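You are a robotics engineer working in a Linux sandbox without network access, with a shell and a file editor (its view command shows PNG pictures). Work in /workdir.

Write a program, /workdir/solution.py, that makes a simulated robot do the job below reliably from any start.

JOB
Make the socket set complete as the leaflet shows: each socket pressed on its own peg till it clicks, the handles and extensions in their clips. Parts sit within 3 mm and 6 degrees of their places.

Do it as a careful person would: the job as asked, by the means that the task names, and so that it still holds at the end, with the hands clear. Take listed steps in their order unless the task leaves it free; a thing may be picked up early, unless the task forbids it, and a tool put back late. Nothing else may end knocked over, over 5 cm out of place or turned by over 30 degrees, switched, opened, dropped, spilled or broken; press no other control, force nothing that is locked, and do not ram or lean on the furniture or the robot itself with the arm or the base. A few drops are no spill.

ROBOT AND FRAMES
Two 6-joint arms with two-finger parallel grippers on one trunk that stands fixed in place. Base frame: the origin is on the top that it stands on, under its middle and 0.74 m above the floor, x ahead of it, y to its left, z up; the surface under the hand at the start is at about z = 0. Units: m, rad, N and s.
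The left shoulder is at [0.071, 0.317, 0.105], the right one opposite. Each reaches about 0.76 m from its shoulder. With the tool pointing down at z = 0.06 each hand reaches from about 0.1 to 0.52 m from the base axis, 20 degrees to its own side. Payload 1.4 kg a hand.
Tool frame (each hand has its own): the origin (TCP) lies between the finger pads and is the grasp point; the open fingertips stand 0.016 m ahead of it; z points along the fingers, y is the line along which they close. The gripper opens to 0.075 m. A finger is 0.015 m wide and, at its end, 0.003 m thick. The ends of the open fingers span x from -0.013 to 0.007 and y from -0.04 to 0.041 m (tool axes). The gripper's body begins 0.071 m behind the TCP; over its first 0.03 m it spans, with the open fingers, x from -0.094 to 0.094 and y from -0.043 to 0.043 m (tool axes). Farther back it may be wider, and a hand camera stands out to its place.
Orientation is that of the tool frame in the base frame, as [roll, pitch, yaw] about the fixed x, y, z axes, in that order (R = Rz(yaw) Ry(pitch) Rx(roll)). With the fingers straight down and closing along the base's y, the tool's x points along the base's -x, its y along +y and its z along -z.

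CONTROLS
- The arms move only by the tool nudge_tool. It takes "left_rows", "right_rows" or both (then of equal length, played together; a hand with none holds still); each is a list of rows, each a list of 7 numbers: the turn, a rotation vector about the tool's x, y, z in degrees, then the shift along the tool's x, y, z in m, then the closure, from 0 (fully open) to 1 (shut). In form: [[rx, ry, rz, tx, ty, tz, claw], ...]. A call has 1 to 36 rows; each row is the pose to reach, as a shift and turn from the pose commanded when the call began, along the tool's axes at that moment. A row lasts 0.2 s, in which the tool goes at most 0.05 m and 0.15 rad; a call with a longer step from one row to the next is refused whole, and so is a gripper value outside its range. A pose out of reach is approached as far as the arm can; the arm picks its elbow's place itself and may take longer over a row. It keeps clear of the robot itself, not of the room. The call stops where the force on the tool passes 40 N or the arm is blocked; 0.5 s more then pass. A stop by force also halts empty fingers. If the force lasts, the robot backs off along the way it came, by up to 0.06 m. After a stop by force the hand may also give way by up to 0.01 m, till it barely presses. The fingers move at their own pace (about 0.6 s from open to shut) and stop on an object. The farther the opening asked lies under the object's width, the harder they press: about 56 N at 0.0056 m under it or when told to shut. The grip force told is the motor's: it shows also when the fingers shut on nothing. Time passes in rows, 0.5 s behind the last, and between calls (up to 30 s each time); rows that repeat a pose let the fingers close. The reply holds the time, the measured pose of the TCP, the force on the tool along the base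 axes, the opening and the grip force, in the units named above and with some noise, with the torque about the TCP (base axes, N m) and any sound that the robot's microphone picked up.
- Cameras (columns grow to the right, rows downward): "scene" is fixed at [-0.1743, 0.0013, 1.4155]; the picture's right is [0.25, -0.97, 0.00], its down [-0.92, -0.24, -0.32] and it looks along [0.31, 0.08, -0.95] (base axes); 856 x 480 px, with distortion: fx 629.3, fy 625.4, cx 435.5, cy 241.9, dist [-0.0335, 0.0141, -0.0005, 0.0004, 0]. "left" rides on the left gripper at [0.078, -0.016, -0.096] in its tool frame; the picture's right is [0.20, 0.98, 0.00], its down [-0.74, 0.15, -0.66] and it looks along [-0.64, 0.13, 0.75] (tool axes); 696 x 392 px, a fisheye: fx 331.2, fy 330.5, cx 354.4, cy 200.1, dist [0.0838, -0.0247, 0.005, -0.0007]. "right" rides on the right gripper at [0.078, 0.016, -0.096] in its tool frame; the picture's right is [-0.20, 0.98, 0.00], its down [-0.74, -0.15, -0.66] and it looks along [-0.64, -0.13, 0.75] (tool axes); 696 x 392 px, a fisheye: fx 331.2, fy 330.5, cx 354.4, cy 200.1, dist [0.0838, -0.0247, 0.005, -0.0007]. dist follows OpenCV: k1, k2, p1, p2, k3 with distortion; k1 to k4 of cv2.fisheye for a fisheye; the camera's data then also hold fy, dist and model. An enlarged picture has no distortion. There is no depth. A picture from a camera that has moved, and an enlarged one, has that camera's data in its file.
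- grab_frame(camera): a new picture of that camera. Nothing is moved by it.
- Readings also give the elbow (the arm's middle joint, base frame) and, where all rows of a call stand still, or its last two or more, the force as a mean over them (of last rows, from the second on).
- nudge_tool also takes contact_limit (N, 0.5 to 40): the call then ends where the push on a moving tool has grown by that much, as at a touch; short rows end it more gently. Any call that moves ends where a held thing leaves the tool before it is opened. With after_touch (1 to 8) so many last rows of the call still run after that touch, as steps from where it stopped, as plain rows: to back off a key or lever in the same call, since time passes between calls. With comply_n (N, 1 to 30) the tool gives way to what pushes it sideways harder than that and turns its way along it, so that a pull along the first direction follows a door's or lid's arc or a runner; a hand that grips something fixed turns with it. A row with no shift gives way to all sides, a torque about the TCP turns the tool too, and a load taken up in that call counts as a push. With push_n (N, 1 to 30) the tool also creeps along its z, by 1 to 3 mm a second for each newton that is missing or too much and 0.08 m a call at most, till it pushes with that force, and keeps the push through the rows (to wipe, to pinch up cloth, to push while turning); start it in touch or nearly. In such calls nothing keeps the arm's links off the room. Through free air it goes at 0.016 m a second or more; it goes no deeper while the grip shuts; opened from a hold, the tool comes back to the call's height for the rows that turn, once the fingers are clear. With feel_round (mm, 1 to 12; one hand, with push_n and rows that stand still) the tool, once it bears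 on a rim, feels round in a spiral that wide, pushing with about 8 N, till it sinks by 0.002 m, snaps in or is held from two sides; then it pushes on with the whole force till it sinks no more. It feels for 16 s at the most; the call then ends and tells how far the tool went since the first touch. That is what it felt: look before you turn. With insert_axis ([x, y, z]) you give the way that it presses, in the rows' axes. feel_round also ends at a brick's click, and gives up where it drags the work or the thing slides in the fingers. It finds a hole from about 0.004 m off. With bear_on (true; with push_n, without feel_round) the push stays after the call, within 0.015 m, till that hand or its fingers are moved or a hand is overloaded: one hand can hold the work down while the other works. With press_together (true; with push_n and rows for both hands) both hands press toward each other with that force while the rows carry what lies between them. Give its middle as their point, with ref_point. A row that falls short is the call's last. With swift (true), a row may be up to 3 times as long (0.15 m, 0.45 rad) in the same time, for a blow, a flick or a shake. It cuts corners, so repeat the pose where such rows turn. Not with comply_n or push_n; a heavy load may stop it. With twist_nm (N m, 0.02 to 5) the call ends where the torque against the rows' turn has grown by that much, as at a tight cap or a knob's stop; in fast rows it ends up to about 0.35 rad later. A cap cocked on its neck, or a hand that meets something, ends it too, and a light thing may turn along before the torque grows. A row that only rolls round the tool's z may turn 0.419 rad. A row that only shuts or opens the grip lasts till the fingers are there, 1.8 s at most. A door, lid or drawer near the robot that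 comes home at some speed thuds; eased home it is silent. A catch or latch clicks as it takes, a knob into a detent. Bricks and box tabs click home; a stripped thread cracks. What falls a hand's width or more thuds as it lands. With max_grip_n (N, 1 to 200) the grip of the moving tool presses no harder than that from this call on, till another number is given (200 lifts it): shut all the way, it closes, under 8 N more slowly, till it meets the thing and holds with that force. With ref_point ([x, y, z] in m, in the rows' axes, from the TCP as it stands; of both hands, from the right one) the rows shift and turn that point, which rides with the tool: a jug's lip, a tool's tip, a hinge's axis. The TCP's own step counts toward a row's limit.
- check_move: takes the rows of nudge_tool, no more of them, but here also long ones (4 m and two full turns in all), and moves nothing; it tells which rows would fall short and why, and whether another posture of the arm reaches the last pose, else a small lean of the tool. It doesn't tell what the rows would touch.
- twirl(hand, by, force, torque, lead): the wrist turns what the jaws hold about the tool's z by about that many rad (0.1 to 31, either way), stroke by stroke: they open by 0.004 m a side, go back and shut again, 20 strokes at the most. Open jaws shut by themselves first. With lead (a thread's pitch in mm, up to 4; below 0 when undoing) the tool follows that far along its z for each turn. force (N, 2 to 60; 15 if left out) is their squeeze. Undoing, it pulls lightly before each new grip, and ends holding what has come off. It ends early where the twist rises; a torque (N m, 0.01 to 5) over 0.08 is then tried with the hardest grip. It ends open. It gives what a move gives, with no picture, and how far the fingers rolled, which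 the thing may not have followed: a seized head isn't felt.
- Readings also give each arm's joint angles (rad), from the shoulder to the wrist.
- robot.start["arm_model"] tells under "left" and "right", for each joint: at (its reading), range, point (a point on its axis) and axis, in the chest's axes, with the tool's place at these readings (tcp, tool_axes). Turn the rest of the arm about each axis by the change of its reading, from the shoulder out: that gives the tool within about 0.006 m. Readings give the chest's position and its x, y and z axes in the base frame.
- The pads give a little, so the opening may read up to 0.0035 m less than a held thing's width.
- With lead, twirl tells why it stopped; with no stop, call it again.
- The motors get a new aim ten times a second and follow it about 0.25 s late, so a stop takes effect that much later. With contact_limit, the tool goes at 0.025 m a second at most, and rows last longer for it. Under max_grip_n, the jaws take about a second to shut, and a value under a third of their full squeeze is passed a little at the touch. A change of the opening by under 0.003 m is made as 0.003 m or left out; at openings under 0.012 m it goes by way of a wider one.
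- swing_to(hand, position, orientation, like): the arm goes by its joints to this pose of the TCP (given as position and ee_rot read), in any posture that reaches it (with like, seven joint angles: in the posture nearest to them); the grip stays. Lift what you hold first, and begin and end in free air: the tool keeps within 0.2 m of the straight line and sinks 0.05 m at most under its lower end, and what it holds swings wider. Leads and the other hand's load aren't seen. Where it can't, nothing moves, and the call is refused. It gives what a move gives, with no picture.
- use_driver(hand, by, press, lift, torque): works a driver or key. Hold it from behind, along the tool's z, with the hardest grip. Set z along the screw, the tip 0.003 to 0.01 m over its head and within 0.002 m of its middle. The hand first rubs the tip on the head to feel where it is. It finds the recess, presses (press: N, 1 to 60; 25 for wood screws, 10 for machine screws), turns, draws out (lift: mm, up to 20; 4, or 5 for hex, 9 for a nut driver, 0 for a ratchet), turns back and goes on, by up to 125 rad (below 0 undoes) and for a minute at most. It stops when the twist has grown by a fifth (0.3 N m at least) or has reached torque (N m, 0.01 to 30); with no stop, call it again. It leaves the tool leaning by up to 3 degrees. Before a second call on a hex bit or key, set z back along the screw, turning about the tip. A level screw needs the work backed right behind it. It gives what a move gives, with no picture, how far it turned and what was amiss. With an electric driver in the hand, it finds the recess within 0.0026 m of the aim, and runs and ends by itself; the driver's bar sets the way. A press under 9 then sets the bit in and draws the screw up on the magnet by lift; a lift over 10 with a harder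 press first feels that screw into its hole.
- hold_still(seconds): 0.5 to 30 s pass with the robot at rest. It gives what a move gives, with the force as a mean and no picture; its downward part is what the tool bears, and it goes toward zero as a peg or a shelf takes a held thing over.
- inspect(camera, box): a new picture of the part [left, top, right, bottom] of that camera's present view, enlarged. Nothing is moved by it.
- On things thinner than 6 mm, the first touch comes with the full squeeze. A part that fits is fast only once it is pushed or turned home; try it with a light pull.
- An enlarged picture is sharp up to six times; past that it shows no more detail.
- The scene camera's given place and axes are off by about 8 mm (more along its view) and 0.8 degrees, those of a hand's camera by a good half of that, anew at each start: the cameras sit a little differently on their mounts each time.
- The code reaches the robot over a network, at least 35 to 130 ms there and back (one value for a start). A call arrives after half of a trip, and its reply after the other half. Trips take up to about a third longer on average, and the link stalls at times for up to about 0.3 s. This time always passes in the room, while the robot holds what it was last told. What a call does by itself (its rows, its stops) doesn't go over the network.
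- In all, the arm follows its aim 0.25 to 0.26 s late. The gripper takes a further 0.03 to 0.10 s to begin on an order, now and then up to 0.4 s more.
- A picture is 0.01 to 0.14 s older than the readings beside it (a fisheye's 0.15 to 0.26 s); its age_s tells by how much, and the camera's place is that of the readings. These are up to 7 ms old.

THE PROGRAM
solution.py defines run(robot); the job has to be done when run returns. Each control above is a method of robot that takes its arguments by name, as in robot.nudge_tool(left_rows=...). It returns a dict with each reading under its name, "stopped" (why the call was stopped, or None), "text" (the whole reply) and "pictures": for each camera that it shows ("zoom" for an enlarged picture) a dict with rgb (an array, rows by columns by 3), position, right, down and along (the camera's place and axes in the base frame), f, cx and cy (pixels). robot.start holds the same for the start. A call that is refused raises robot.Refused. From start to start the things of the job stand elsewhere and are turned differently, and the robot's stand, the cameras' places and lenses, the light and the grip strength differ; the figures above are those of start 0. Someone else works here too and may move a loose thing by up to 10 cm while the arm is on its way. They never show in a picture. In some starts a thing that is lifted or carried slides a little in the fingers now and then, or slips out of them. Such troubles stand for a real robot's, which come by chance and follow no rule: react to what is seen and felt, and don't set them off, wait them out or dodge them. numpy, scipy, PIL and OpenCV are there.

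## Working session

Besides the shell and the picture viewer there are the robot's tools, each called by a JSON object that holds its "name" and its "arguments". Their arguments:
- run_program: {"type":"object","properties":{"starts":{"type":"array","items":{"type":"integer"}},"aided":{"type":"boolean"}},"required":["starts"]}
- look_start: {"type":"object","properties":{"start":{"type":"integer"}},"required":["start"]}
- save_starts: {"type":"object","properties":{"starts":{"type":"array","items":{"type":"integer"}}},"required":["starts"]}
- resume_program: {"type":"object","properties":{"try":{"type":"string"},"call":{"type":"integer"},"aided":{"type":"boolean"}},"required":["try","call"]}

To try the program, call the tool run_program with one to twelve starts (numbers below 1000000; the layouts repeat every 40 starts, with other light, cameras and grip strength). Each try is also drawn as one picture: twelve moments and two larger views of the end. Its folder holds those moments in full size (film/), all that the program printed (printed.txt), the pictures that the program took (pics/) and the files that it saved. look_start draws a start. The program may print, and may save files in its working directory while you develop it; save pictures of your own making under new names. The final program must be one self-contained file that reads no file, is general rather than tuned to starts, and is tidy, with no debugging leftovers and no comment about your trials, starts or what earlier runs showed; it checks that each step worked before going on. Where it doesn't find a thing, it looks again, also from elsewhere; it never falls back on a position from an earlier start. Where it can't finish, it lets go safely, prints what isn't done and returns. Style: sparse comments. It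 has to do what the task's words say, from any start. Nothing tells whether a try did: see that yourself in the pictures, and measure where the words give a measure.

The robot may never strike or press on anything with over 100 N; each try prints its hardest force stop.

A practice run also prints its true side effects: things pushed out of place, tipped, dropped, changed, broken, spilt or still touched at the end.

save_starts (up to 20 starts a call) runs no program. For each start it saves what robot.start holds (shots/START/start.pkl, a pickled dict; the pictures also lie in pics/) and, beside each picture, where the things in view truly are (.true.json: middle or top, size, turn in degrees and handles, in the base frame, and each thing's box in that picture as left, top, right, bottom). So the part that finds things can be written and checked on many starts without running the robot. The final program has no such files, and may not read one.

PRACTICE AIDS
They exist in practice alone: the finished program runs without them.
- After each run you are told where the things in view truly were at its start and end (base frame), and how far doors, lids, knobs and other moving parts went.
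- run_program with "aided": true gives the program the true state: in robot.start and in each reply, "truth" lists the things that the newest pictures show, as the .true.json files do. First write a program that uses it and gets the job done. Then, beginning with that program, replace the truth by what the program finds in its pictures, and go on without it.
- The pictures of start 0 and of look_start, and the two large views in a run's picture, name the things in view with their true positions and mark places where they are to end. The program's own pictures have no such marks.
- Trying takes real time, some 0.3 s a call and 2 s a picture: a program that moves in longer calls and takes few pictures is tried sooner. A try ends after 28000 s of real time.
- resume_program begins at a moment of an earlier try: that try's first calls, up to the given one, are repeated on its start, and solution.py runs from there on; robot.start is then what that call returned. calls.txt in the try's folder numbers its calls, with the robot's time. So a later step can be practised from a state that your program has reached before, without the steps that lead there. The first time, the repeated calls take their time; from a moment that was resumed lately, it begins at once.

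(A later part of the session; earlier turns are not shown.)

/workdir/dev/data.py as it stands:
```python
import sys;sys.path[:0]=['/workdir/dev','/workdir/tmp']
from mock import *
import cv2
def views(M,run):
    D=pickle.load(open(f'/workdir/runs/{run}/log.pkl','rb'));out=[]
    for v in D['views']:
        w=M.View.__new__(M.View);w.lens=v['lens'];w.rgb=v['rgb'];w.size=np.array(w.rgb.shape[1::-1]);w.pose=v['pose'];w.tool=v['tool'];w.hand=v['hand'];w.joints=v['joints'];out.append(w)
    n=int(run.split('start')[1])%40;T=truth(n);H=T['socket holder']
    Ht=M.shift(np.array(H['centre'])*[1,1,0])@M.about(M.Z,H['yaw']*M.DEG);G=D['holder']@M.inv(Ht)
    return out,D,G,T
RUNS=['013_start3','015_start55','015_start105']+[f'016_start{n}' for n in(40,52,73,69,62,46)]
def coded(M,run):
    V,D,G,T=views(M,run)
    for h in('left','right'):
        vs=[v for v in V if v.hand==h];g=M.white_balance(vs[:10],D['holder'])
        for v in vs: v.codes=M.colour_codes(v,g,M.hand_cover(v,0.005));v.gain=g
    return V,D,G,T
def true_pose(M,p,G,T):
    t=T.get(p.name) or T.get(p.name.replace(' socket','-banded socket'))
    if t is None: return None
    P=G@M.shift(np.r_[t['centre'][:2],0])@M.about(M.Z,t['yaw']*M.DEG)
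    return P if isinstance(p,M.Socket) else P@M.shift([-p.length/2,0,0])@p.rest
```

```bash
cd /workdir && cat dev/dbg.py dev/x1.py dev/x3.py dev/x6.py dev/smoke.py
```

```text
import pickle,time,traceback,os,re
LOG=[];SHOW=False;NOTES=open('notes.txt','w');CALLS=[0]
def note(*a,show=False):
    s=' '.join(x if isinstance(x,str) else str(np.round(np.asarray(x,float),2 if np.ndim(x)==0 else 1).tolist()) for x in a)
    NOTES.write(f'{CALLS[0]} {s}\n');NOTES.flush()
    if show: print(s)
class Counted:
    def __init__(s,r): s._r=r
    def __getattr__(s,k):
        v=getattr(s._r,k)
        if k in('start','Refused'): return v
        def f(**kw):
            CALLS[0]+=1
            if CALLS[0]>1500: raise KeyboardInterrupt('call cap')
            r=v(**kw)
            t=r['text'];heard=[l for l in t.split('\n') if not re.match('(left_|right_|time|chest|truth|\\s*$)',l) and 'stops so far' not in l and 'joints allow' not in l]
            if 'truth' in r: TRUTH[:]=r['truth']
            if heard and k not in('grab_frame','inspect'): note('    TEXT',k,' | '.join(heard)[:600])
            return r
        return f
_look=Arm.look
def _l(self,box=None):
    v=_look(self,box);flush()
    LOG.append(dict(call=CALLS[0],hand=self.hand,png=cv2.imencode('.png',v.rgb)[1],lens=v.lens,pose=v.pose,tool=v.tool,joints=v.joints,gain=v.gain,opening=v.opening,
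        truth=list(TRUTH),held=self.held and self.held.name,hold=self.hold,zoom=box is not None,holder=JOB[0].world.holder if JOB else None,parts={p.name:(p.pose,p.seated) for p in JOB[0].world.parts} if JOB else None))
    return v
Arm.look=_l
JOB=[];TRUTH=[];MOVES=[]
_send=Arm.send
def _s(self,aims,opening=None):
    a0,q0=self.aim.copy(),self.joints
    try: _send(self,aims,opening)
    finally: MOVES.append(dict(call=CALLS[0],hand=self.hand,a0=a0,q0=q0,a=self.aim.copy(),q=self.joints,F=self.reading('ft_force'),M=self.reading('ft_torque'),held=self.held and self.held.name,hold=self.hold,base=self.read_base,edges=self.edges.copy(),sag=self.sag(self.joints)))
Arm.send=_s
def checkpoint(job,name):
    r=job.robot;job.robot=None
    st=dict(arms=[{k:v for k,v in a.__dict__.items() if k not in('robot','reply','lens','held')}|dict(lens=dict(a.lens.__dict__,rgb=None),held=a.held and a.held.name) for a in job.arms],
        world={k:v for k,v in job.world.__dict__.items() if k not in('arms','parts')},parts={p.name:(p.pose,p.seated) for p in job.world.parts},calls=CALLS[0])
    job.robot=r;pickle.dump(st,open(f'ck_{CALLS[0]}.pkl','wb'));note('CHECKPOINT',name,str(CALLS[0]))
def restore(robot,path):
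    st=pickle.load(open(path,'rb'));job=Job.__new__(Job);job.robot=robot;job.arms=[];job.rng=np.random.default_rng(1);job.views=[]
    for d in st['arms']:
        a=Arm.__new__(Arm);a.__dict__.update(d);l=View.__new__(View);l.__dict__.update(d['lens']);a.lens=l;a.aim_known=False;a.__dict__.setdefault('edges',np.array([-Arm.FRICTION,Arm.FRICTION]));a.robot=robot;a.reply=robot.start;job.arms.append(a)
    job.world=World(job.arms);job.world.__dict__.update(st['world']);CALLS[0]=st['calls']
    for p in job.world.parts:
        p.pose,p.seated=st['parts'][p.name]
        for a in job.arms:
            if a.held==p.name: a.held=p
    JOB[:]=[job];return job
def flush():
    with open('log.pkl','ab') as f:
        while LOG: pickle.dump([LOG.pop(0)],f)
def save():
    import resource;flush();pickle.dump(MOVES,open('moves.pkl','wb'));note('RSS',resource.getrusage(0).ru_maxrss/1e3)

def true_of(part):
    return next((t for t in TRUTH if t['name'] in(part.name,part.name.replace(' socket','-banded socket'))),None)
def compare(job,part,pose):
    t=true_of(part);H=next((t for t in TRUTH if 'holder' in t['name']),None)
    if H: compare.H=shift(np.array(H['centre'])*[1,1,0])@about(Z,H['yaw']*DEG)
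    c=Z*part.length/2;mine=at(inv(job.world.holder)@pose,c)-at(part.home,c)
    if t and hasattr(compare,'H'): note('   VS est',mine/MM,'true',(at(inv(compare.H),t['centre'])-at(part.home,c))/MM,'tilt',t['tilt'],'yaw',t['yaw'])
    else: note('   VS est',mine/MM)
def state(job,arm,tag):
    part=arm.held;T=inv(job.world.holder)@arm.pose@arm.hold
    note('   '+tag,(T-part.home)[:3,3]/MM,T[2,2]/DEG,T[1,2]/DEG)
_run=run;_init=Job.__init__
def _i(self,robot): _init(self,robot);JOB[:]=[self]
Job.__init__=_i
def run(robot):
    t=time.time()
    try: _run(Counted(robot))
    except BaseException: print(traceback.format_exc()[-420:])
    save();print('real',round(time.time()-t),'calls',CALLS[0])
def drop(self,arm):
    part=arm.held;w=self.world;rng=self.rng2;self.drops.remove(part)
    if rng.random()<.55:
        for _ in range(40):
            goal=shift(np.r_[rng.normal(0,[.04,.07]),rng.uniform(0,.05)])@arm.pose
            m=at(inv(w.holder)@goal@arm.hold,Z*part.length/2)
            if (abs(m[:2])<HOLDER_HALF).all() and arm.reaches(goal) and w.slack(arm,arm.joints_for(goal)[None],arm.width+.012)[0]>.012:
                self.travel(arm,arm.joints_for(goal));break
    part.pose=arm.pose@arm.hold;arm.held=None;arm.set_opening(arm.width+12*MM);part.lose()
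    raise Trouble('INJECTED')
_ss,_st,_i2=Job.seat_socket,Job.seat_tool,Job.__init__
Job.seat_socket=lambda self,arm: drop(self,arm) if arm.held in self.drops else _ss(self,arm)
Job.seat_tool=lambda self,arm: drop(self,arm) if arm.held in self.drops else _st(self,arm)
def _j(self,robot):
    _i2(self,robot);self.rng2=np.random.default_rng(int(abs(robot.start['left_position'][1])*1e4)+7)
    self.drops=[self.world.parts[self.rng2.integers(a,b)] for a,b in((0,8),(8,12),(12,16),(16,20))]
Job.__init__=_j
class Again(Exception): pass
class Lab(Job):
    def release(self,arm,spare):
        if self.more: raise Again()
        Job.release(self,arm,spare)
    more=0
    def seat_tool(self,arm):
        part=arm.held;hold=arm.hold;pose=part.pose
        for self.more in (2,1,0):
            e=self.rng2.uniform(-4,6)*bool(self.more);arm.hold=hold@shift(-Z*e*MM);note('TRIAL',part.name,e)
            try: Job.seat_tool(self,arm)
            except Again:
                arm.look();compare(self,part,arm.pose@arm.hold);part.pose=pose
                try: arm.line(raised(arm.pose,20*MM))
                except Trouble: self.more=0;raise
            except Trouble: self.more=0;raise
def run(robot):
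    t=time.time();robot=Counted(robot)
    try:
        job=Lab(robot);JOB[:]=[job];w=job.world
        seed=int(abs(robot.start['left_position'][1])*1e4)+7;job.rng2=np.random.default_rng(seed)
        job.survey();S,R,P,L=w.parts[16:]
        for k,part in enumerate([S,R,P,L]*3):
            if part.seated: part.lose()
            job.put_home(part)
            if CALLS[0]>800: break
        job.withdraw()
    except Exception: print(traceback.format_exc()[-420:])
    save();print('real',round(time.time()-t),'calls',CALLS[0])
"""Runs the logic on a kinematic mock, with made-up vision and random faults."""
import sys,collections;sys.path[:0]=['/workdir/dev']
from data import *
M=load('\nimport traceback\nNOTES=[]\ndef note(*a): NOTES.append(a)\ndef compare(*a): pass\ndef state(*a): pass\ndef checkpoint(*a): pass');from _all import *
n=int(sys.argv[1]);fault=float(sys.argv[2]);rng=np.random.default_rng(n);r=Robot(M,n);job=Job(r);w=job.world;t=time.time()
TRUE={p.name:true_pose(M,p,np.eye(4),r.truth) for p in w.parts}
for i,(k,v) in enumerate(TRUE.items()):
    if v is None: TRUE[k]=shift([.1+.012*i,r.holder()[1,3]+.56*(-1)**i,0])
keep=sys.argv[3].split(',') if len(sys.argv)>3 else None
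M.search_holder=lambda *a:r.holder();M.search_leaflet=lambda v,H:H@shift(Y*.16);M.white_balance=lambda *a:np.ones(3,np.float32)
M.fit_edges=lambda view,e,start,*a,**k:Fit(start,np.eye(6)*1e6,500,.8 if rng.random()>fault else .2)
Arm.calibrate=lambda s,q,c,i:s.sightings.append((q,c,i))
def loc(part,views,spots,*a,**k): return (.8,TRUE[part.name])
def sk(world,part,views,spots,g):
    T=shift(part.last_seen*[1,1,0]) if part.last_seen is not None else shift(TRUE[part.name][:3,3]*[1,1,0])
    if rng.random()<fault: return .1,T
    if rng.random()<.6: return .5,TRUE[part.name]
    return .5,T@about(Z,rng.uniform(0,6))@shift(Z*.014)@part.stances[rng.integers(len(part.stances))]
M.seek=sk;M.refine=lambda w,p,poses,*a,**k:poses[0];M.evidence=lambda *a:(np.array([.5]),np.array([1.]));M.shaft_slope=lambda *a:0 if rng.random()>fault else .1
M.locate=loc;M.polish=lambda part,pose,*a,**k:(.8 if rng.random()>fault else .1,pose);M.slide_along=lambda p,pose,v:(.5,pose)
M.agreement=lambda part,poses,*a,**k:.8-abs(np.arange(len(poses))-len(poses)//2)*.01
pick=Job.pick
def _p(s,part,leg):
    r.grip[leg.arm.hand]=0;r.want=leg.grasp.width-.001;pick(s,part,leg)
Job.pick=_p;nud=r.nudge_tool
def _n(**k):
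    h='left' if 'left_rows' in k else 'right';a=job.arms[h=='right'];c=k[h+'_rows'][-1][6]
    if c==1 and not a.held and r.width[h]>.01: r.grip[h]=r.want
    if c<1: r.grip[h]=0
    o=nud(**k);a.reply=o
    if a.held and isinstance(a.held,Socket) and norm(at(a.pose,a.hold[:3,3])-w.home(a.held)[:3,3])<.06 and (a.pose@a.hold)[2,3]<PLATE-.002 and rng.random()>fault: o['text']='heard: snap'
    if rng.random()<fault/8 and w.leaflet is not None and all(p.pose is not None for p in w.parts): o['stopped']='force';r.cmd={h:r.T(h) for h in r.cmd}
    if a.held and rng.random()<fault/10: r.grip[h]=0;o[h+'_gripper_width']=0;r.cmd={h:r.T(h) for h in r.cmd}
    return o
r.nudge_tool=_n
if keep:
    sv=Job.survey
    def _s(s):
        sv(s)
        for p in w.parts:
            if not any(p.name.startswith(k) for k in keep): p.pose,p.seated=w.home(p),True
    Job.survey=_s
M.Job=lambda robot:job
if hasattr(M,'run'): M.run(r)
else: job.complete();job.withdraw()
print('left',[p.name for p in w.parts if not p.seated],'calls',r.calls,round(time.time()-t),'s',collections.Counter(' '.join(str(x)[:38] for x in a[:2]) for a in M.NOTES if a[0] in('TROUBLE','TOUR','NO WAY')),[a[1][-300:] for a in M.NOTES if a[0]=='PERSIST'])
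```

```bash
cd /workdir && cat src/f_world.py src/g_plan.py
```

```text
# ---------------------------------------------------------------- clearance and routes

def hand_spheres(opening):
    """The gripper as rows of x, y, z and radius in the tool's frame."""
    rows = []
    for z in (16, 10, 4, -2, -10, -20, -30, -42, -54):
        back = np.interp(z, [-54, -49, -39, -20, 1, 16], [-97, -80, -60, -40, -20, -6])
        thick = np.interp(z, [-54, -30, -10, 16], [22, 14, 7, 3])
        for x in np.linspace(back, 7, int((7 - back) / (7 if z > -15 else 16)) + 2):
            rows += [(x, side * (opening / 2 / MM + y), z, 0) for side in (-1, 1) for y in (0, thick)]
    rows += [(x, y, -78, 16) for x in np.linspace(-86, 0, 6) for y in np.linspace(-34, 34, 5)]
    rows += [(x, y, -108, 21) for x in (30, 58, 86) for y in (-18, 18)]
    rows += [(-44, 0, z, 32) for z in (-110, -140, -170)]
    return np.array(rows) * MM


def outlines(view, solids):
    """The outlines of convex solids, given by their points, that lie before the camera."""
    return [cv2.convexHull((view.project(points) + 0.5).clip(-5e3, 5e3).astype(np.int32))
            for points in solids if ((points - view.eye) @ view.pose[:3, 2]).min() > 0]


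def silhouette(view, solids, grow):
    mask = np.zeros(view.size[::-1], np.uint8)
    for polygon in outlines(view, solids):
        cv2.fillConvexPoly(mask, polygon, 1)
    return cv2.dilate(mask, np.ones((2 * grow + 1,) * 2, np.uint8)) > 0


def hand_cover(view):
    """The pixels of a hand camera's view that its own fingers cover, and the picture's border."""
    points = hand_spheres(view.opening)[:, :3]
    solids = [points[(side * points[:, 1] > 0) & (points[:, 2] > low) & (points[:, 2] < high)]
              for side in (-1, 1) for low, high in ((-0.021, 0.02), (-0.06, -0.019))]
    solids.append(grid([-0.09, 0.007], np.linspace(-0.045, 0.045, 5), [-0.064, -0.075]))
    mask = silhouette(view, [apply(view.tool, solid) for solid in solids], 4)
    return np.pad(mask[3:-3, 3:-3], 3, constant_values=True)


def cylinder(radius, heights):
    return on_side(range(0, 360, 20), radius, heights)


def part_solids(part, pose):
    """The part as short cylinders, each with its colour."""
    return [(colour, apply(pose, cylinder(r, z))) for z0, z1, r, colour in part.sections
            for ends in [np.linspace(z0, z1, int((z1 - z0) / 0.04) + 2)] for z in zip(ends, ends[1:])]


def tiles(pose, low, high, heights):
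    """A flat box in pieces that are small enough to stay convex in a fisheye's picture."""
    counts = np.ceil((high - low) / 0.065)
    size = (high - low) / counts
    return [apply(pose, grid([x, x + size[0]], [y, y + size[1]], heights)) for x, y in low + grid(*map(np.arange, counts)) * size]


def part_surface(part):
    return np.array([(r * np.cos(a), r * np.sin(a), z) for z0, z1, r, _ in part.sections
                     for z, a in grid(np.linspace(z0, z1, int((z1 - z0) / 0.015) + 2), np.arange(8) * np.pi / 4)])


# Spheres of the links as joint frame, x, y, z and radius.
LINK_SPHERES = ([(1, 0, 0, z, 40) for z in range(120, 240, 36)] + [(2, 0, 0, 0, 50), (2, -48, 0, 0, 46)]
                + [(2, -60, 0, z, 36) for z in range(40, 220, 42)]
                + [(3, 0, 0, 0, 44), (3, 0, 0, 74, 38), (3, -38, 0, 74, 40), (3, -72, 0, 74, 40)])
LINK_RADII = np.array([row[4] for row in LINK_SPHERES]) * MM


def link_centres(arm, q):
    frames = [arm.base @ frame for frame in joint_frames(q + arm.errors[6:12])[:4]]
    return np.stack([at(frames[j], np.array(p) * MM) for j, *p, _ in LINK_SPHERES], -2)


def gaps(points, centres, radii):
    """Distance from each point to the nearest of the spheres."""
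    squares = (points ** 2).sum(-1)[..., None] + (centres ** 2).sum(-1)[:, None] - 2 * points @ centres.swapaxes(1, 2)
    return (np.sqrt(np.maximum(squares, 0)) - radii).min(-1)


@dataclass
class Obstacle:
    """A box, or a cylinder about z, given by its middle's pose and half sizes, and the room to leave around it."""
    pose: np.ndarray
    half: np.ndarray
    room: float

    def distance(self, points):
        local = abs((points - self.pose[:3, 3]) @ self.pose[:3, :3])
        if len(self.half) == 2:
            local = np.stack([np.hypot(local[..., 0], local[..., 1]), local[..., 2]], -1)
        beyond = local - self.half
        return norm(np.maximum(beyond, 0), axis=-1) + np.minimum(beyond.max(-1), 0) - self.room


def part_obstacles(part, pose, room):
    return [Obstacle(pose @ shift(Z * (z0 + z1) / 2), np.array([r, (z1 - z0) / 2]), room)
            for z0, z1, r, _ in part.sections]


def rounded_box(x, z, *sizes):
    return Obstacle(shift([x * MM, 0, z * MM]), np.multiply(sizes[:3], MM), sizes[3] * MM)


def guard_slack(arm, q, opening, load):
    """Room from the hand and its load to the feet and upper arms, as the robot's guard reckons it; the other arm is parked."""
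    y = opening / 2 / MM
    half = np.array([(-1, y - 2, -3, 15), (-35, y - 3, -59, 32), (0, y + 16, -55, 14), (-55, 31, -77, 17), (-5, 38, -75, 9), (-47, 6, -177, 32)])
    spheres = np.vstack([np.vstack([half, half * [1, -1, 1, 1], (84, -19 * arm.side, -112, 18), (73, 0, -111, 3)]) * MM, load])
    own = apply(forward(q), spheres[:, :3])
    distances = []
    for points, joints, spare in ((own, q, 5 * MM), (own + Y * 2 * arm.read_base[1, 3], arm.parking, 25 * MM)):
        turned = apply(inv(joint_frames(joints)[1]), points)
        distances += [rounded_box(-3, -77, 20, 83, 24, 21).distance(points) - spare, rounded_box(-9, 22, 8, 0, 23, 46).distance(turned) - spare,
                      rounded_box(-15, 115, 30, 9, 144, 18).distance(turned) - spare]
    return (distances - spheres[:, 3]).min((0, 2))


TABLE_HALF_WIDTH = 0.615
TABLE = np.array([[-0.04, -0.6], [0.66, 0.6]])
PARKED_HAND = np.array([(x, 0, z) for x in (-0.06, 0, 0.06) for z in (-0.02, -0.09)])


class World:
    """What is known to stand where."""

    def __init__(self, arms):
        self.arms = arms
        self.parts = make_parts()
        self.holder = None
        self.table_middle = None
        self.leaflet = None

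    def home(self, part):
        return self.holder @ part.home

    @property
    def pole(self):
        return np.mean([(a.base @ inv(a.read_base))[:3, 3] for a in self.arms], 0) * [1, 1, 0]

    @property
    def columns(self):
        return [self.pole] + [arm.base[:3, 3] * [1, 1, 0] for arm in self.arms]

    def fixtures(self):
        """Tall things, which the whole arm has to avoid."""
        foot, width = self.holder @ shift(Y * (HOLDER_HALF[1] - 0.01)), 0.7
        if self.leaflet is not None:
            foot, width = self.leaflet, LEAFLET_SIZE[0]
        sheet = foot @ about(X, LEAFLET_LEAN) @ shift([0, LEAFLET_SIZE[1] / 2, -0.08])
        wall = shift([0, self.table_middle[1] - TABLE_HALF_WIDTH - 1, 0])
        return [Obstacle(sheet, np.r_[width / 2, LEAFLET_SIZE[1] / 2, 0.08], 0.01),
                Obstacle(shift(self.pole), np.array([0.05, 0.06]), 0.0),
                Obstacle(shift(self.pole) @ about(Y, -0.18), np.array([0.038, 1.0]), 0.0), Obstacle(wall, np.array([3.0, 1.0, 3.0]), 0.0)]

    def obstacles(self, without=(), wary=False):
        """Low things, which only the hand can meet. If wary, a part that is missing may stand anywhere."""
        floor = TALLEST * (wary and any(part.pose is None for part in self.parts))
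        found = [Obstacle(shift(Z * (floor - 1)), np.ones(3), -4 * MM),
                 Obstacle(self.holder @ shift(Z * PLATE / 2), np.r_[HOLDER_HALF, PLATE / 2], -2 * MM)]
        for a in self.arms:
            foot = shift(a.base[:3, 3] * [1, 1, 0])
            found += [Obstacle(foot, np.array([0.042, 0.1]), 0.0), Obstacle(foot, np.array([0.037, 0.102, 0.003]), -4 * MM)]
        for part in self.parts:
            if part.pose is not None and part not in without:
                found += part_obstacles(part, part.pose, 0.0 if part.seated else 2 * MM)
            found += [Obstacle(self.holder @ shift(middle), half, 0.0) for middle, half in part.mounts]
        return found

    def slack(self, arm, q, opening, without=(), wary=False):
        """Least distance from the arm at each of the joint poses q to anything else, up to 0.05 m."""
        load = np.pad(apply(arm.hold, part_surface(arm.held)), ((0, 0), (0, 1))) if arm.held else np.zeros((0, 4))
        spheres = np.vstack([hand_spheres(opening), load])
        tools = arm.pose_for(q)
        points, radii = apply(tools, spheres[:, :3]), spheres[:, 3]
        least = np.full(len(q), 0.05)
        fixtures = self.fixtures()
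        obstacles = fixtures + self.obstacles([*without, arm.held], wary)
        for group in (spheres[:, 2] < -0.025, spheres[:, 2] >= -0.025):
            some, sizes = points[:, group], radii[group]
            middles = some.mean(1)
            extent = (norm(some[0] - middles[0], axis=1) + sizes).max()
            for obstacle in obstacles:
                near = obstacle.distance(middles) - extent < least
                if near.any():
                    least[near] = np.minimum(least[near], (obstacle.distance(some[near]) - sizes).min(1))
        links = link_centres(arm, q)
        for fixture in fixtures:
            least = np.minimum(least, (fixture.distance(links) - LINK_RADII).min(1))
        outer = (radii > 0) | (np.arange(len(radii)) % 7 == 0)
        mine, sizes = points[:, outer], radii[outer]
        least = np.minimum(least, guard_slack(arm, q, opening, load))
        other = next(a for a in self.arms if a is not arm)
        theirs = np.vstack([link_centres(other, other.parking), apply(other.pose_for(other.parking), PARKED_HAND)])
        mine, sizes = np.concatenate([mine, links], 1), np.r_[sizes, LINK_RADII]
        least = np.minimum(least, (gaps(mine, theirs[None], 0.065) - sizes).min(1))
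        for refused in arm.refused:
            least[abs(q - refused).max(1) < 0.06] = -0.01
        return least

    def neighbours(self, part, reach):
        """The loose parts within reach of this one, nearest first."""
        surface = apply(part.pose, part_surface(part))
        gap = {other: min(thing.distance(surface).min() for thing in part_obstacles(other, other.pose, 0))
               for other in self.parts if other is not part and other.pose is not None and not other.seated}
        return sorted((other for other in gap if gap[other] < reach), key=gap.get)

    def spots(self, centre=None, radius=2.0):
        """Points of the table in front of the leaflet, within a circle."""
        spots = grid(np.arange(-0.03, 0.66, 0.004), self.table_middle[1] + np.arange(-0.6, 0.6, 0.004), [0])
        spots = spots[(abs(apply(inv(self.leaflet), spots)[:, :2] - [0, 0.09]) > [LEAFLET_SIZE[0] / 2, 0.09]).any(1)]
        return spots if centre is None else spots[norm((spots - centre)[:, :2], axis=1) < radius]

    def free(self, spots):
        """Those of the spots on which nothing is known to stand."""
        free = (abs(apply(inv(self.holder), spots)[:, :2]) > HOLDER_HALF).any(1)
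        for part in self.parts:
            if part.pose is not None and not part.seated:
                for thing in part_obstacles(part, part.pose, 6 * MM):
                    free &= thing.distance(spots + Z * thing.pose[2, 3]) > 0
        return spots[free]

    def hidden(self, eyes, points):
        """Whether the robot's columns or the leaflet lie between each eye and each point."""
        rays = (points - eyes[:, None])[..., :2]
        hidden = np.zeros(rays.shape[:2], bool)
        for column in self.columns:
            to_column = (column - eyes)[:, None, :2]
            share = np.clip((to_column * rays).sum(-1) / (rays * rays).sum(-1), 0, 1)
            hidden |= norm(to_column - share[..., None] * rays, axis=-1) < 0.065
        if self.leaflet is not None:
            to_sheet = inv(self.leaflet @ about(X, LEAFLET_LEAN))
            a, b = apply(to_sheet, eyes)[:, None], apply(to_sheet, points)[None]
            crossing = a + (b - a) * (a[..., 2:] / (a[..., 2:] - b[..., 2:] + 1e-9))
            hidden |= (a[..., 2] * b[..., 2] < 0) & (abs(crossing[..., 0]) < LEAFLET_SIZE[0] / 2)
        return hidden

    def route(self, arm, goal, opening, rng, margin=0.018):
        """Joint waypoints to the goal that keep clear of everything."""
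        start = arm.joints

        def slack(q):
            return self.slack(arm, q, max(opening, arm.width if arm.held else arm.opening), wary=True)

        ends = slack(np.array([start, goal]))

        def clear(a, b):
            q = np.linspace(a, b, int(abs(b - a).max() / 0.06) + 2)
            tools = arm.pose_for(q)[:, :3, 3]
            need = margin
            for end, room in zip((start, goal), ends):
                need = np.minimum(need, room - 0.002 + 0.2 * norm(tools - arm.pose_for(end)[:3, 3], axis=1))
            return bool((slack(q) > need).all())

        if clear(start, goal):
            return [goal]
        for rise in (0.02, 0.04, 0.065, 0.1):
            a, b = (q - np.eye(6)[1] * rise / norm(forward(q)[:2, 3]) for q in (start, goal))
            if min(joint_room(a), joint_room(b)) > 0.03 and clear(a, b) and clear(start, a) and clear(b, goal):
                return [a, b, goal]
        vias = start + np.clip(rng.uniform(-0.3, 1.3, (500, 1)), 0, 1) * (goal - start)
        vias[:, 1:5] += rng.random((500, 1)) * (arm.parking - vias)[:, 1:5]
        vias += rng.normal(0, 1, (500, 6)) * rng.uniform(0.02, 0.4, (500, 1))
        vias = vias[(joint_room(vias) > 0.05) & (abs(vias[:, 1:4].sum(1) - np.pi) < 0.9)]
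        vias = vias[slack(vias) > margin]
        vias = vias[np.argsort(norm(vias - start, axis=1) + norm(vias - goal, axis=1))]
        outward, inward = [], []
        for via in vias:
            first, last = clear(start, via), clear(via, goal)
            if first and last:
                return [via, goal]
            outward += [via] * first
            inward += [via] * last
            pairs = [(via, q) for q in inward[-6:]] * first + [(q, via) for q in outward[-6:]] * last
            for pair in pairs:
                if clear(*pair):
                    return [*pair, goal]
        if margin > 0.008:
            return self.route(arm, goal, opening, rng, 0.6 * margin)
        raise Trouble(f'no clear route for the {arm.hand} arm')


# ---------------------------------------------------------------- grasps

TIP = 16 * MM
HOVER = 40 * MM
TAKING_SPARE, LEAVING_SPARE = 13 * MM, 7 * MM
TIGHT = -10  # merits below this are of grasps that may brush something
HOVER_EYE = np.array([0.078, 0, -0.136])


def raised(T, height):
    return shift(np.multiply.outer(height, Z)) @ T


def hovering(arm, T, height=HOVER):
    """The tool's pose so high above T. Fingers that point at the arm's own foot also draw back from it."""
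    back = -T[..., :3, 2] * [1, 1, 0]
    inward = (back * unit((T - arm.base)[..., :3, 3] * [1, 1, 0])).sum(-1, keepdims=True)
    return shift(np.asarray(height)[..., None] * (Z + back * np.clip((inward - 0.42) / 0.1, 0, 1))) @ T


@dataclass
class Grasp:
    hold: np.ndarray  # the part's pose in the tool's frame
    width: float
    cost: float


def crosswise(along, flip, tilt, roll, beyond):
    """The hand's pose across a tool, with the fingertips so far beyond its axis."""
    return (about(Z, roll) @ shift(Z * along) @ about(Y, -np.pi / 2) @ about(Z, flip)
            @ shift(Z * beyond) @ about(Y, -tilt) @ shift(-Z * TIP))


def tool_grasps(part, rolls=(0, -12, 12)):
    grips = np.r_[part.grips, part.balance + np.arange(-40, 41, 10) * MM] if part.stray and not part.toppled else part.grips
    grips = [z for z in grips if any(z0 + 5 * MM < z < z1 - 5 * MM and colour for z0, z1, _, colour in part.sections)]
    found = []
    for along, flip, tilt, roll, depth in grid(grips, [0, np.pi], np.array([0, 15, 28]) * DEG, np.multiply(rolls, DEG), [5.5 * MM, 11 * MM]):
        radius = part.radius_at(along)
        beyond = min(at(part.rest, Z * along)[2] - 6 * MM * tilt - abs(roll) * (radius + 6 * MM) - 0.5 * MM, depth)
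        tool = crosswise(along, flip, tilt, roll, beyond)
        sights = unit(apply(inv(tool), [Z * corners[0, 0] for _, corners in part.borders]) - HOVER_EYE)
        steepness = ((1 - (sights @ tool[2, :3]) ** 2) ** 2 * (sights[:, 0] < -0.2)).max()
        cost = 100 * abs(along - part.balance) if part.stray else 5 * (1 - steepness)
        found.append(Grasp(inv(tool), 2 * radius, 12 * abs(roll) + 3 * abs(tilt - 10 * DEG) + (depth < 6 * MM) + cost))
    return found


def socket_grasps(part, leans):
    """Grasps at the given angles between the fingers and the way from the socket's top to its foot."""
    narrow = part.top_radius < part.sections[0][2] and not part.deep
    found = []
    for lean in np.multiply(leans, DEG):
        if abs(np.sin(lean)) > 0.85:
            places = [10 * MM] if narrow else np.arange(max(part.balance, 30 * MM) - 10 * MM * part.deep, part.length - 7 * MM, 10 * MM)
            offsets = [(along, 0, depth, 300 * (8 * MM - depth)) for along, depth in grid(places, [4 * MM, 8 * MM])]
        else:
            along = 12 * MM if abs(lean) > 2 else part.length - (13 if narrow else 17) * MM
            offsets = [(along, -6 * MM * min(np.sin(lean), 0), 0, 4 * abs(np.arctan(np.tan(lean)) - 15 * DEG))]
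        for along, aside, depth, cost in offsets:
            tool = shift(Z * along) @ about(Y, np.pi - lean) @ shift([aside, 0, depth - TIP])
            found.append(Grasp(inv(tool), 2 * part.radius_at(along), cost))
    return found


def present_stance(part):
    """The part's present way of resting on the table, and the grasps for moving it so."""
    if isinstance(part, Tool):
        return part.rest, tool_grasps(part)
    if not part.toppled:
        return part.rest, socket_grasps(part, [-45, -36, -24, -12, 0, 10, 20, 30, 40])
    if part.pose[2, 2] < -0.7:
        return part.upside_down, socket_grasps(part, [-170, -160, 170])
    return part.on_its_side, socket_grasps(part, [-140, -115, -90, -65, -45, 45, 65, 90, 115, 140])


def next_stance(part):
    """The way of resting that rights a toppled part by one step, and the grasps for turning it so."""
    if isinstance(part, Ratchet):
        way = np.sign(part.roll)
        return raised(part.rest, 9 * MM) @ about(Z, -way * 78 * DEG), tool_grasps(part, way * np.array([30, 36]))
    leans = np.array([-56, -50, -44, -38, -25, 25, 38, 44, 50, 56])
    if part.pose[2, 2] < -0.7:
        return part.on_its_side, socket_grasps(part, np.sign(leans) * 180 - leans)
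    edge = shift(X * part.sections[0][2])
    return edge @ about(Y, 0.45 * np.arctan2(edge[0, 3], part.balance)) @ inv(edge), socket_grasps(part, leans)


def approaches(world, arm, part, pose, grasps, seating=False):
    """For each grasp, the merit and the pose of the best tool pose for the part at this place."""
    spare = LEAVING_SPARE if seating else TAKING_SPARE
    spins = np.arange(36 if isinstance(part, Socket) else 1) * 10 * DEG
    tools = (pose @ about(Z, spins))[None] @ inv(np.array([grasp.hold for grasp in grasps]))[:, None]
    merits = np.full(tools.shape[:2], -np.inf)
    possible = (tools[..., 2, 2] < -0.5) & arm.reaches(raised(tools, -4 * MM)) & arm.reaches(hovering(arm, tools))
    widths = np.array([grasp.width for grasp in grasps])
    for width in set(widths[possible.any(1)]):
        chosen = possible & (widths == width)[:, None]
        q = arm.joints_for(hovering(arm, tools[chosen], [[0], [0.012], [0.025], [HOVER]]))
        slack = world.slack(arm, q.reshape(-1, 6), width + spare, without=[part]).reshape(4, -1).min(0)
        slack = np.minimum(slack, world.slack(arm, q[0], width - 2 * MM, without=[part]))
        if seating:
            pressing = q[0] + arm.yielding(q[0], at(inv(tools[chosen]), at(pose, Z * part.datum)), -18 * Z)
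            slack = np.minimum(slack, guard_slack(arm, pressing, width, np.zeros((0, 4))))
        strain = (2 * abs(q[0, :, 4]) + 0.7 * q[0, :, 5] ** 2 + 10 * np.maximum(0.2 - joint_room(q).min(0), 0))
        merit = 6 + np.minimum(slack, 9 * MM) / MM - strain
        merits[chosen] = np.select([slack > 1.5 * MM, slack > -4.5 * MM], [merit, 2 * (slack / MM + TIGHT) + merit], -np.inf)
    best = merits.argmax(1)
    return merits[np.arange(len(best)), best], tools[np.arange(len(best)), best]


def options(world, part, pose, grasps, seating=False):
    return {arm: approaches(world, arm, part, pose, grasps, seating) for arm in world.arms}


@dataclass
class Leg:
    """One carry of a part by one arm."""
    merit: float = -np.inf
    part: Part = None
    arm: Arm = None
    grasp: Grasp = None
    source: np.ndarray = None
    target: np.ndarray = None
    rest: np.ndarray = None  # the part's pose at the end, if that is not its home


def best_of(legs):
    return max([Leg(), *legs], key=lambda leg: leg.merit)


def best_leg(part, grasps, sources, targets, rest=None):
    legs = []
    for arm in sources:
        merits = np.minimum(sources[arm][0], targets[arm][0]) - [grasp.cost for grasp in grasps]
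        k = merits.argmax()
        legs.append(Leg(merits[k], part, arm, grasps[k], sources[arm][1][k], targets[arm][1][k], rest))
    return best_of(legs)


def resting_places(world, part, stance, rng, count):
    """Free poses on the table where the part can be set down for a new grip."""
    x, y, yaw = rng.uniform([0.13, -0.45, -np.pi], [0.45, 0.45, np.pi], (1500, 3)).T
    poses = shift(np.c_[x, y + world.table_middle[1], 0 * x]) @ about(Z, yaw) @ shift(
        -at(stance, Z * part.length / 2) * [1, 1, 0]) @ stance
    axis = apply(poses, np.outer(np.linspace(0, part.length, 6), Z))
    things = world.fixtures() + world.obstacles([part])[1:]
    room = np.min([thing.distance(axis).min(1) for thing in things], 0) - part.radius
    reach = np.array([norm(axis.mean(1) - arm.base[:3, 3], axis=1) for arm in world.arms])
    ends = [part.pose, world.home(part)][:1 + (not part.toppled)]
    needed = np.argmin([norm(at(T, Z * part.length / 2) - [arm.base[:3, 3] for arm in world.arms], axis=1) for T in ends], 1)
    awkward = abs(reach[needed] - 0.32).max(0) + np.maximum(0.06 - room, 0) * 2 + 0.04 * rng.random(len(x))
    awkward += 0.1 * norm(axis.mean(1) - world.holder[:3, 3], axis=1)
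    return poses[room > 0.02][np.argsort(awkward[room > 0.02])[:count]]


def plan_shift(world, part, rng, worth, to_beat=-np.inf):
    """The best carry to a free place on the table; worth tells how good a place is to go on from."""
    stance, grasps = present_stance(part)
    sources = options(world, part, part.pose, grasps)
    best, limit = Leg(), best_leg(part, grasps, sources, sources).merit
    if limit > to_beat:
        for tried, pose in enumerate(resting_places(world, part, stance, rng, 40)):
            leg = best_leg(part, grasps, sources, options(world, part, pose, grasps), pose)
            if leg.merit > best.merit:
                leg.merit = min(leg.merit, worth(pose))
                best = best_of([best, leg])
            if best.merit > min(limit, 10) - 0.25 * tried:
                break
    return best if best.merit > to_beat else Leg()


def plan_leg(world, part, rng, whim, good_enough):
    """The next carry: of the part to its goal, else to a better place to go on from, else of a neighbour out of its way."""
    if part.stray:
        stance, grasps = next_stance(part) if part.toppled else present_stance(part)
        goals = [(pose, options(world, part, pose, grasps)) for pose in resting_places(world, part, stance, rng, 24)]
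    else:
        grasps = present_stance(part)[1]
        goals = [(None, options(world, part, world.home(part), grasps, seating=True))]
    for grasp in grasps:
        grasp.cost += whim * rng.random()

    def onward(pose):
        sources = options(world, part, pose, grasps)
        return best_of(best_leg(part, grasps, sources, targets, rest) for rest, targets in goals)

    best = onward(part.pose)
    if best.merit < good_enough:
        best = best_of([best, plan_shift(world, part, rng, lambda pose: onward(pose).merit, best.merit + 3)])
    for neighbour in world.neighbours(part, 0.07):
        if best.merit < TIGHT:
            best = best_of([best, plan_shift(world, neighbour, rng, lambda pose: 100 * norm(pose[:3, 3] - part.middle), TIGHT)])
    return best
```

```bash
cd /workdir && cat src/h_look.py; grep -n "def drive_roll" -A28 src/d_parts.py; cat tmp/plan.out
```

```text
# ---------------------------------------------------------------- looking around

def levelled(pose, eye):
    """The pose, swung about the eye that saw it until it lies flat, and set on the table."""
    pose = shift(eye) @ turn(np.cross(pose[:3, 2], Z)) @ shift(-eye) @ pose
    return shift(pose[:3, 3] * [1, 1, 0]) @ about(Z, np.arctan2(pose[1, 0], pose[0, 0]))


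class Lookout:
    """Chooses views, keeps the arms calibrated and finds things."""

    def __init__(self, robot):
        self.robot = robot
        self.arms = [Arm(robot, 'left'), Arm(robot, 'right')]
        self.world = World(self.arms)
        self.rng = np.random.default_rng(0)

    def travel(self, arm, goal, opening=None):
        opening = arm.opening if opening is None else opening
        for other in self.arms:
            if other is not arm and abs(other.joints - other.parking).max() > 0.1:
                other.swing(self.world.route(other, other.parking, other.opening, self.rng))
                other.aim_known = False
        if not arm.aim_known:
            arm.resync()
        arm.swing(self.world.route(arm, goal, opening, self.rng), opening)

    def get_clear(self, arm):
        """Lifts a hand that has been stopped, step by step along the freest of the ways that lead up."""
        for _ in range(6):
            pose = arm.pose
            if pose[2, 3] > 0.07 and self.world.slack(arm, arm.joints[None], arm.opening)[0] > 6 * MM:
                return
            ways = unit(np.vstack([Z, Z + self.rng.normal(0, 0.8, (80, 3))]))
            ways = ways[arm.reaches(shift(0.025 * ways) @ pose, 0.0)]
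            if len(ways):
                room = sum(self.world.slack(arm, arm.joints_for(shift(step * ways) @ pose), arm.opening).clip(max=0.01)
                           for step in (0.008, 0.025))
                with suppress(Trouble):
                    arm.line(shift(0.025 * ways[np.argmax(room + 0.03 * ways[:, 2])]) @ pose, learn=False)

    def draw_in(self):
        for arm in self.arms:
            arm.resync(rise=0.01)
            goal = arm.parking
            arm.swing([np.r_[arm.joints[0], goal[1:5], arm.joints[5]], goal], opening=5 * MM)

    def view_choices(self, arm, points, count=2500):
        """Random joint poses, and how well each of them shows each point."""
        r, bearing, z, yaw, tilt = self.rng.uniform([0.11, -1.9, 0.115, -1.8, -0.15], [0.45, 1.9, 0.19, 1.8, 0.5], (count, 5)).T
        places = arm.base[:3, 3] * [1, 1, 0] + np.c_[r * np.cos(bearing), r * np.sin(bearing), z]
        tools = downward(places, bearing + yaw, tilt) @ about(X, self.rng.normal(0, 0.1, count))
        tools = tools[arm.reaches(tools, 0.08) & (places[:, 0] > 0.09)]
        tools = tools[self.world.slack(arm, arm.joints_for(tools), 5 * MM, wary=True) > 0.02]
        local = apply(inv(tools @ arm.mount), points)
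        rays = at(tools, arm.mount[:3, 3])[:, None] - points
        distance, slant = norm(rays, axis=-1), np.arccos(unit(rays)[..., 2])
        pixels = arm.lens.image_of(local)
        tip = arm.lens.image_of(at(inv(arm.mount), Z * 0.016))
        behind_fingers = pixels[..., 1] > tip[1] - 25 + 0.5 * np.maximum(abs(pixels[..., 0] - tip[0]) - 30, 0)
        visible = arm.lens.inside(pixels, 18) & ~behind_fingers & ~self.world.hidden(at(tools, arm.mount[:3, 3]), points)
        quality = visible * np.clip((0.42 - distance) / 0.17, 0, 1)
        return arm.joints_for(tools), quality * np.clip(np.minimum(slant - 0.2, 1.1 - slant) / 0.2, 0, 1)

    def tour(self, arm, stops):
        """Visits the joint poses, nearest first, and yields a picture from each."""
        stops = list(stops)
        while stops:
            stop = stops.pop(np.argmin([norm((q - arm.joints) * [2, 1, 1, 1, 1, 1]) for q in stops]))
            try:
                self.travel(arm, stop, 5 * MM)
            except Trouble as trouble:
                note('TOUR', str(trouble))
                for stopped in self.arms:
                    self.get_clear(stopped)
                continue
            yield arm.look()

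    def mark_others(self, part, views):
        """Strikes the holder, the leaflet and the other parts from the views' backdrops."""
        world = self.world
        solids = [solid for other in world.parts if other is not part and other.pose is not None for _, solid in part_solids(other, other.pose)]
        solids += tiles(world.holder, -HOLDER_HALF, HOLDER_HALF, [0, RIM_TOP])
        solids += tiles(world.leaflet @ about(X, LEAFLET_LEAN), LEAFLET_SIZE * [-0.5, 0], LEAFLET_SIZE * [0.5, 0.5], [0])
        for view in views:
            view.backdrop = np.where(silhouette(view, solids, 2), -1, view.codes)

    def fit_holder(self, arm, view, start, loose):
        poses = {part: view.tool @ arm.hold if part is arm.held else part.pose for part in self.world.parts}
        solids = [solid for part, pose in poses.items() if pose is not None for _, solid in part_solids(part, pose)]
        spread, reaches = ((0.03, 0.1), (20, 12, 8, 5, 3, 2, 2)) if loose else ((0.003, 0.012), (8, 5, 3, 2))
        fit = fit_edges(view, lambda T: holder_edges(self.world.parts, at(inv(T), view.eye)), start, view.tool,
                        np.repeat(spread, 3), reaches, silhouette(view, solids, 3) | (view.codes < 0))
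        note('   holder', loose, fit.inliers, fit.share, (inv(view.tool) @ fit.pose @ inv(start) @ view.tool)[:3, 3] / MM)
        return fit if fit.inliers > (200 if loose else 60) and fit.share > 0.45 else None

    def sight_holder(self, arm, view, search=False):
        """Corrects the view's pose by the holder's print, and the arm's calibration with it."""
        world = self.world
        start = search_holder(view, world.parts, world.holder, 0.07, 10 * DEG) if search else world.holder
        fit = self.fit_holder(arm, view, start, search)
        if fit is None:
            return False
        view.pose = world.holder @ inv(fit.pose) @ view.pose
        view.tool = view.pose @ inv(arm.mount)
        arm.calibrate(view.joints, view.pose, fit.information)
        return True

    def follow_holder(self, arm, view):
        """Sights the holder in a view that must show it, and takes its place anew if it has been moved."""
        world = self.world
        if self.sight_holder(arm, view):
            return
        fit = self.fit_holder(arm, view, search_holder(view, world.parts, world.holder, 0.11, 15 * DEG), loose=True)
        if fit:
            note('MOVED', (levelled(fit.pose, view.eye) - world.holder)[:3, 3] / MM)
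            world.holder = levelled(fit.pose, view.eye)
            for part in world.parts:
                if part.seated:
                    part.pose = world.home(part)
            self.sight_holder(arm, view)

    def find_holder(self):
        """Turns each hand towards the table's middle, and takes the holder's place from the better view of it."""
        world = self.world
        for swing in (0.7, 1.05, 0.3):
            found = []
            for arm in self.arms:
                arm.swing([arm.parking - np.eye(6)[0] * arm.side * swing])
                view = arm.look()
                arm.swing([arm.parking])
                guess = search_holder(view, world.parts, shift(X * 0.3) @ about(Z, -np.pi / 2), 0.36, 20 * DEG)
                fit = self.fit_holder(arm, view, guess, loose=True)
                if fit:
                    found.append((fit.inliers, levelled(fit.pose, view.eye)))
            if found:
                world.holder = max(found, key=lambda item: item[0])[1]
                world.table_middle = world.holder[:3, 3]
                return
        raise Trouble('the holder is not to be found')

    def calibrate(self, arm, count=10):
        """Sights the holder from postures that differ widely, and gives the views."""
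        spots = apply(self.world.holder, grid(np.linspace(-0.16, 0.16, 7), np.linspace(-0.085, 0.085, 4), [0]))
        views = []
        for batch in (1, 2, count - 3, 3, 3):
            if len(arm.sightings) > count - 3:
                break
            joints, quality = self.view_choices(arm, spots)
            shown = quality.mean(1)
            keep = shown > (0.55 if batch > 1 else 0.8) * shown.max()
            joints, shown = joints[keep], shown[keep]
            taken = [q for q, _, _ in arm.sightings]
            stops = []
            for _ in range(batch):
                novelty = np.min([norm((joints - q) * [1, 1.5, 1.5, 2, 2, 0.8], axis=1) for q in taken + stops] or [shown], 0)
                stops.append(joints[novelty.argmax()])
            for view in self.tour(arm, stops):
                views.append(view)
                if not self.sight_holder(arm, view, search=len(arm.sightings) < 4):
                    self.sight_holder(arm, view, search=True)
        if len(arm.sightings) < count / 2:
            raise Trouble(f'the {arm.hand} hand cannot make out the holder')
        return views

    def scan(self, spots, sides=2.0):
        """Takes views that together show each spot from more than one side."""
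        cells = np.unique(np.round(spots / 0.03), axis=0) * 0.03 + Z * 0.02
        need = np.full(len(cells), sides)
        views = []
        for arm in sorted(self.arms, key=lambda a: -abs(a.joints - a.parking).max()):
            own = cells[:, 1] * arm.side > -0.05
            if need[own].sum() < 3:
                continue
            joints, quality = self.view_choices(arm, cells)
            stops = []
            while len(joints):
                gain = np.minimum(quality, need)[:, own].sum(1)
                best = gain.argmax()
                if gain[best] < min(6, 0.12 * len(cells)):
                    break
                stops.append(joints[best])
                need = np.maximum(need - quality[best], 0)
                quality[norm(joints - joints[best], axis=1) < 0.5] = 0
            for view in self.tour(arm, stops):
                self.sight_holder(arm, view)
                views.append(view)
        return views

    def survey(self):
        """Finds the holder, the leaflet and the parts."""
        world = self.world
        self.draw_in()
        self.find_holder()
        views = [view for arm in self.arms for view in self.calibrate(arm)]
        world.leaflet = search_leaflet(views, world.holder)
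        spots = world.free(world.spots())
        views += self.scan(spots[(abs(spots[:, :2] - [0.295, world.table_middle[1]]) < [0.255, 0.54]).all(1)])
        for arm in self.arms:
            arm.gain = white_balance([view for view in views if view.arm is arm], world.holder)
        views = [view.arm.place_view(view) for view in views]
        for part in sorted(world.parts, key=lambda p: (-p.length, -p.radius)):
            self.identify(part, views, spots)

    def identify(self, part, views, spots):
        """Whether the part rests on one of the spots in its ordinary way."""
        self.mark_others(part, views)
        spots = self.world.free(spots)
        score, pose = locate(part, views, spots) if len(spots) else (0, None)
        note('  identify', part.name, score * 10)
        if score > 0.45:
            part.pose, part.stray = pose, False
        return score > 0.45

    def find(self, part):
        """Looks for a part in widening circles, with a closer look at what may be it, until it is plain or the table has been searched."""
        world, views, finds = self.world, [], []
        for radius in (0.12, 0.25, 2.0):
            spots = world.spots(part.last_seen, radius + part.length / 3)
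            views += self.scan(spots)
            score, pose = seek(world, part, views, spots, self.rng)
            if score > 0.1:
                spots = world.spots(at(pose, Z * part.length / 2), 0.02 + part.length / 2)
                views += self.scan(spots, 3.0)
                finds.append((*seek(world, part, views, spots, self.rng), spots))
                if finds[-1][0] > 0.22:
                    break
        score, pose, spots = max(finds, key=lambda item: item[0], default=(0, None, None))
        if score < 0.12:
            return False
        height = at(pose, Z * part.length / 2)[2] - at(part.rest, Z * part.length / 2)[2]
        if not (abs(pose[2, 2] - part.rest[2, 2]) < 0.15 and height < 6 * MM and self.identify(part, views, spots)):
            part.pose, part.stray = pose @ about(Z, np.arctan2(pose[2, 1], pose[2, 0])), True
        elif isinstance(part, Ratchet):
            part.roll = drive_roll(part, views)
            part.stray = part.toppled
            note('  roll', part.roll / DEG)
        compare(self, part, part.pose)
        return True

139:def drive_roll(ratchet, views):
140-    """Whether the ratchet lies upright or on either side, told by where its dark drive square shows."""
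141-    rolls = np.array([0, -100, 100]) * DEG
142-    poses = shift(np.outer(rolls != 0, Z * 7 * MM)) @ ratchet.pose @ about(Z, rolls)
143-    centres = apply(poses, ratchet.drive + grid([0], *[np.arange(-4, 5, 2) * MM] * 2))
144-    points = centres[:, :, None] + grid(*[[-3 * MM, 3 * MM]] * 3)
145-    dark = presence('drive', points.reshape(-1, 3), 0, views).reshape(points.shape[:3]).mean(2).max(1)
146-    return rolls[np.argmax(dark + 0.1 * (rolls == 0))]
147-
148-
149-def shaft_slope(part, home, view):
150-    """The angle by which a tool's shaft rises from its clips, found as the one along which its shading runs most evenly."""
151-    z0, z1, radius, _ = part.sections[1]
152-    eye = at(inv(home), view.eye)
153-    around = np.arctan2(eye[1], eye[0]) + np.arcsin(np.linspace(-0.95, 0.6, 24) * np.sign(eye[1]))
154-    points = on_side(around / DEG, radius, np.linspace(z0 + 7 * MM, z1 - 5 * MM, 40))
155-    slopes = np.arange(-12, 12.1, 0.25) * DEG
156-    pixels = view.project(apply(home @ part.sloped(slopes), points))
157-    shading = np.diff(sample(view.smooth(0.6).mean(2), pixels).reshape(len(slopes), 24, 40), axis=1)
158-    return slopes[(abs(shading.mean(2)).sum(1) / (abs(shading).mean(2).sum(1) + 1e-6)).argmax()]
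159-
160-
161-def part_edges(part, pose, view):
162-    """The part's outlines and colour borders as the view shows them, each with the colour just inside it."""
163-    eye = at(inv(pose), view.eye)
164-    facing, across = np.arctan2(eye[1], eye[0]) / DEG, np.hypot(eye[0], eye[1])
165-    pieces = []
166-
167-    def add(points, along, outward, colour):
[0, 1, 3, 4, 5, 6, 7, 9, 10, 12, 13, 15, 17, 18, 21, 27, 33, 36]
0 +3 47s; 1 +2 40s; 3 long e:r1 +1 25s; 4 +1 33s; 5 +1 46s; 
```

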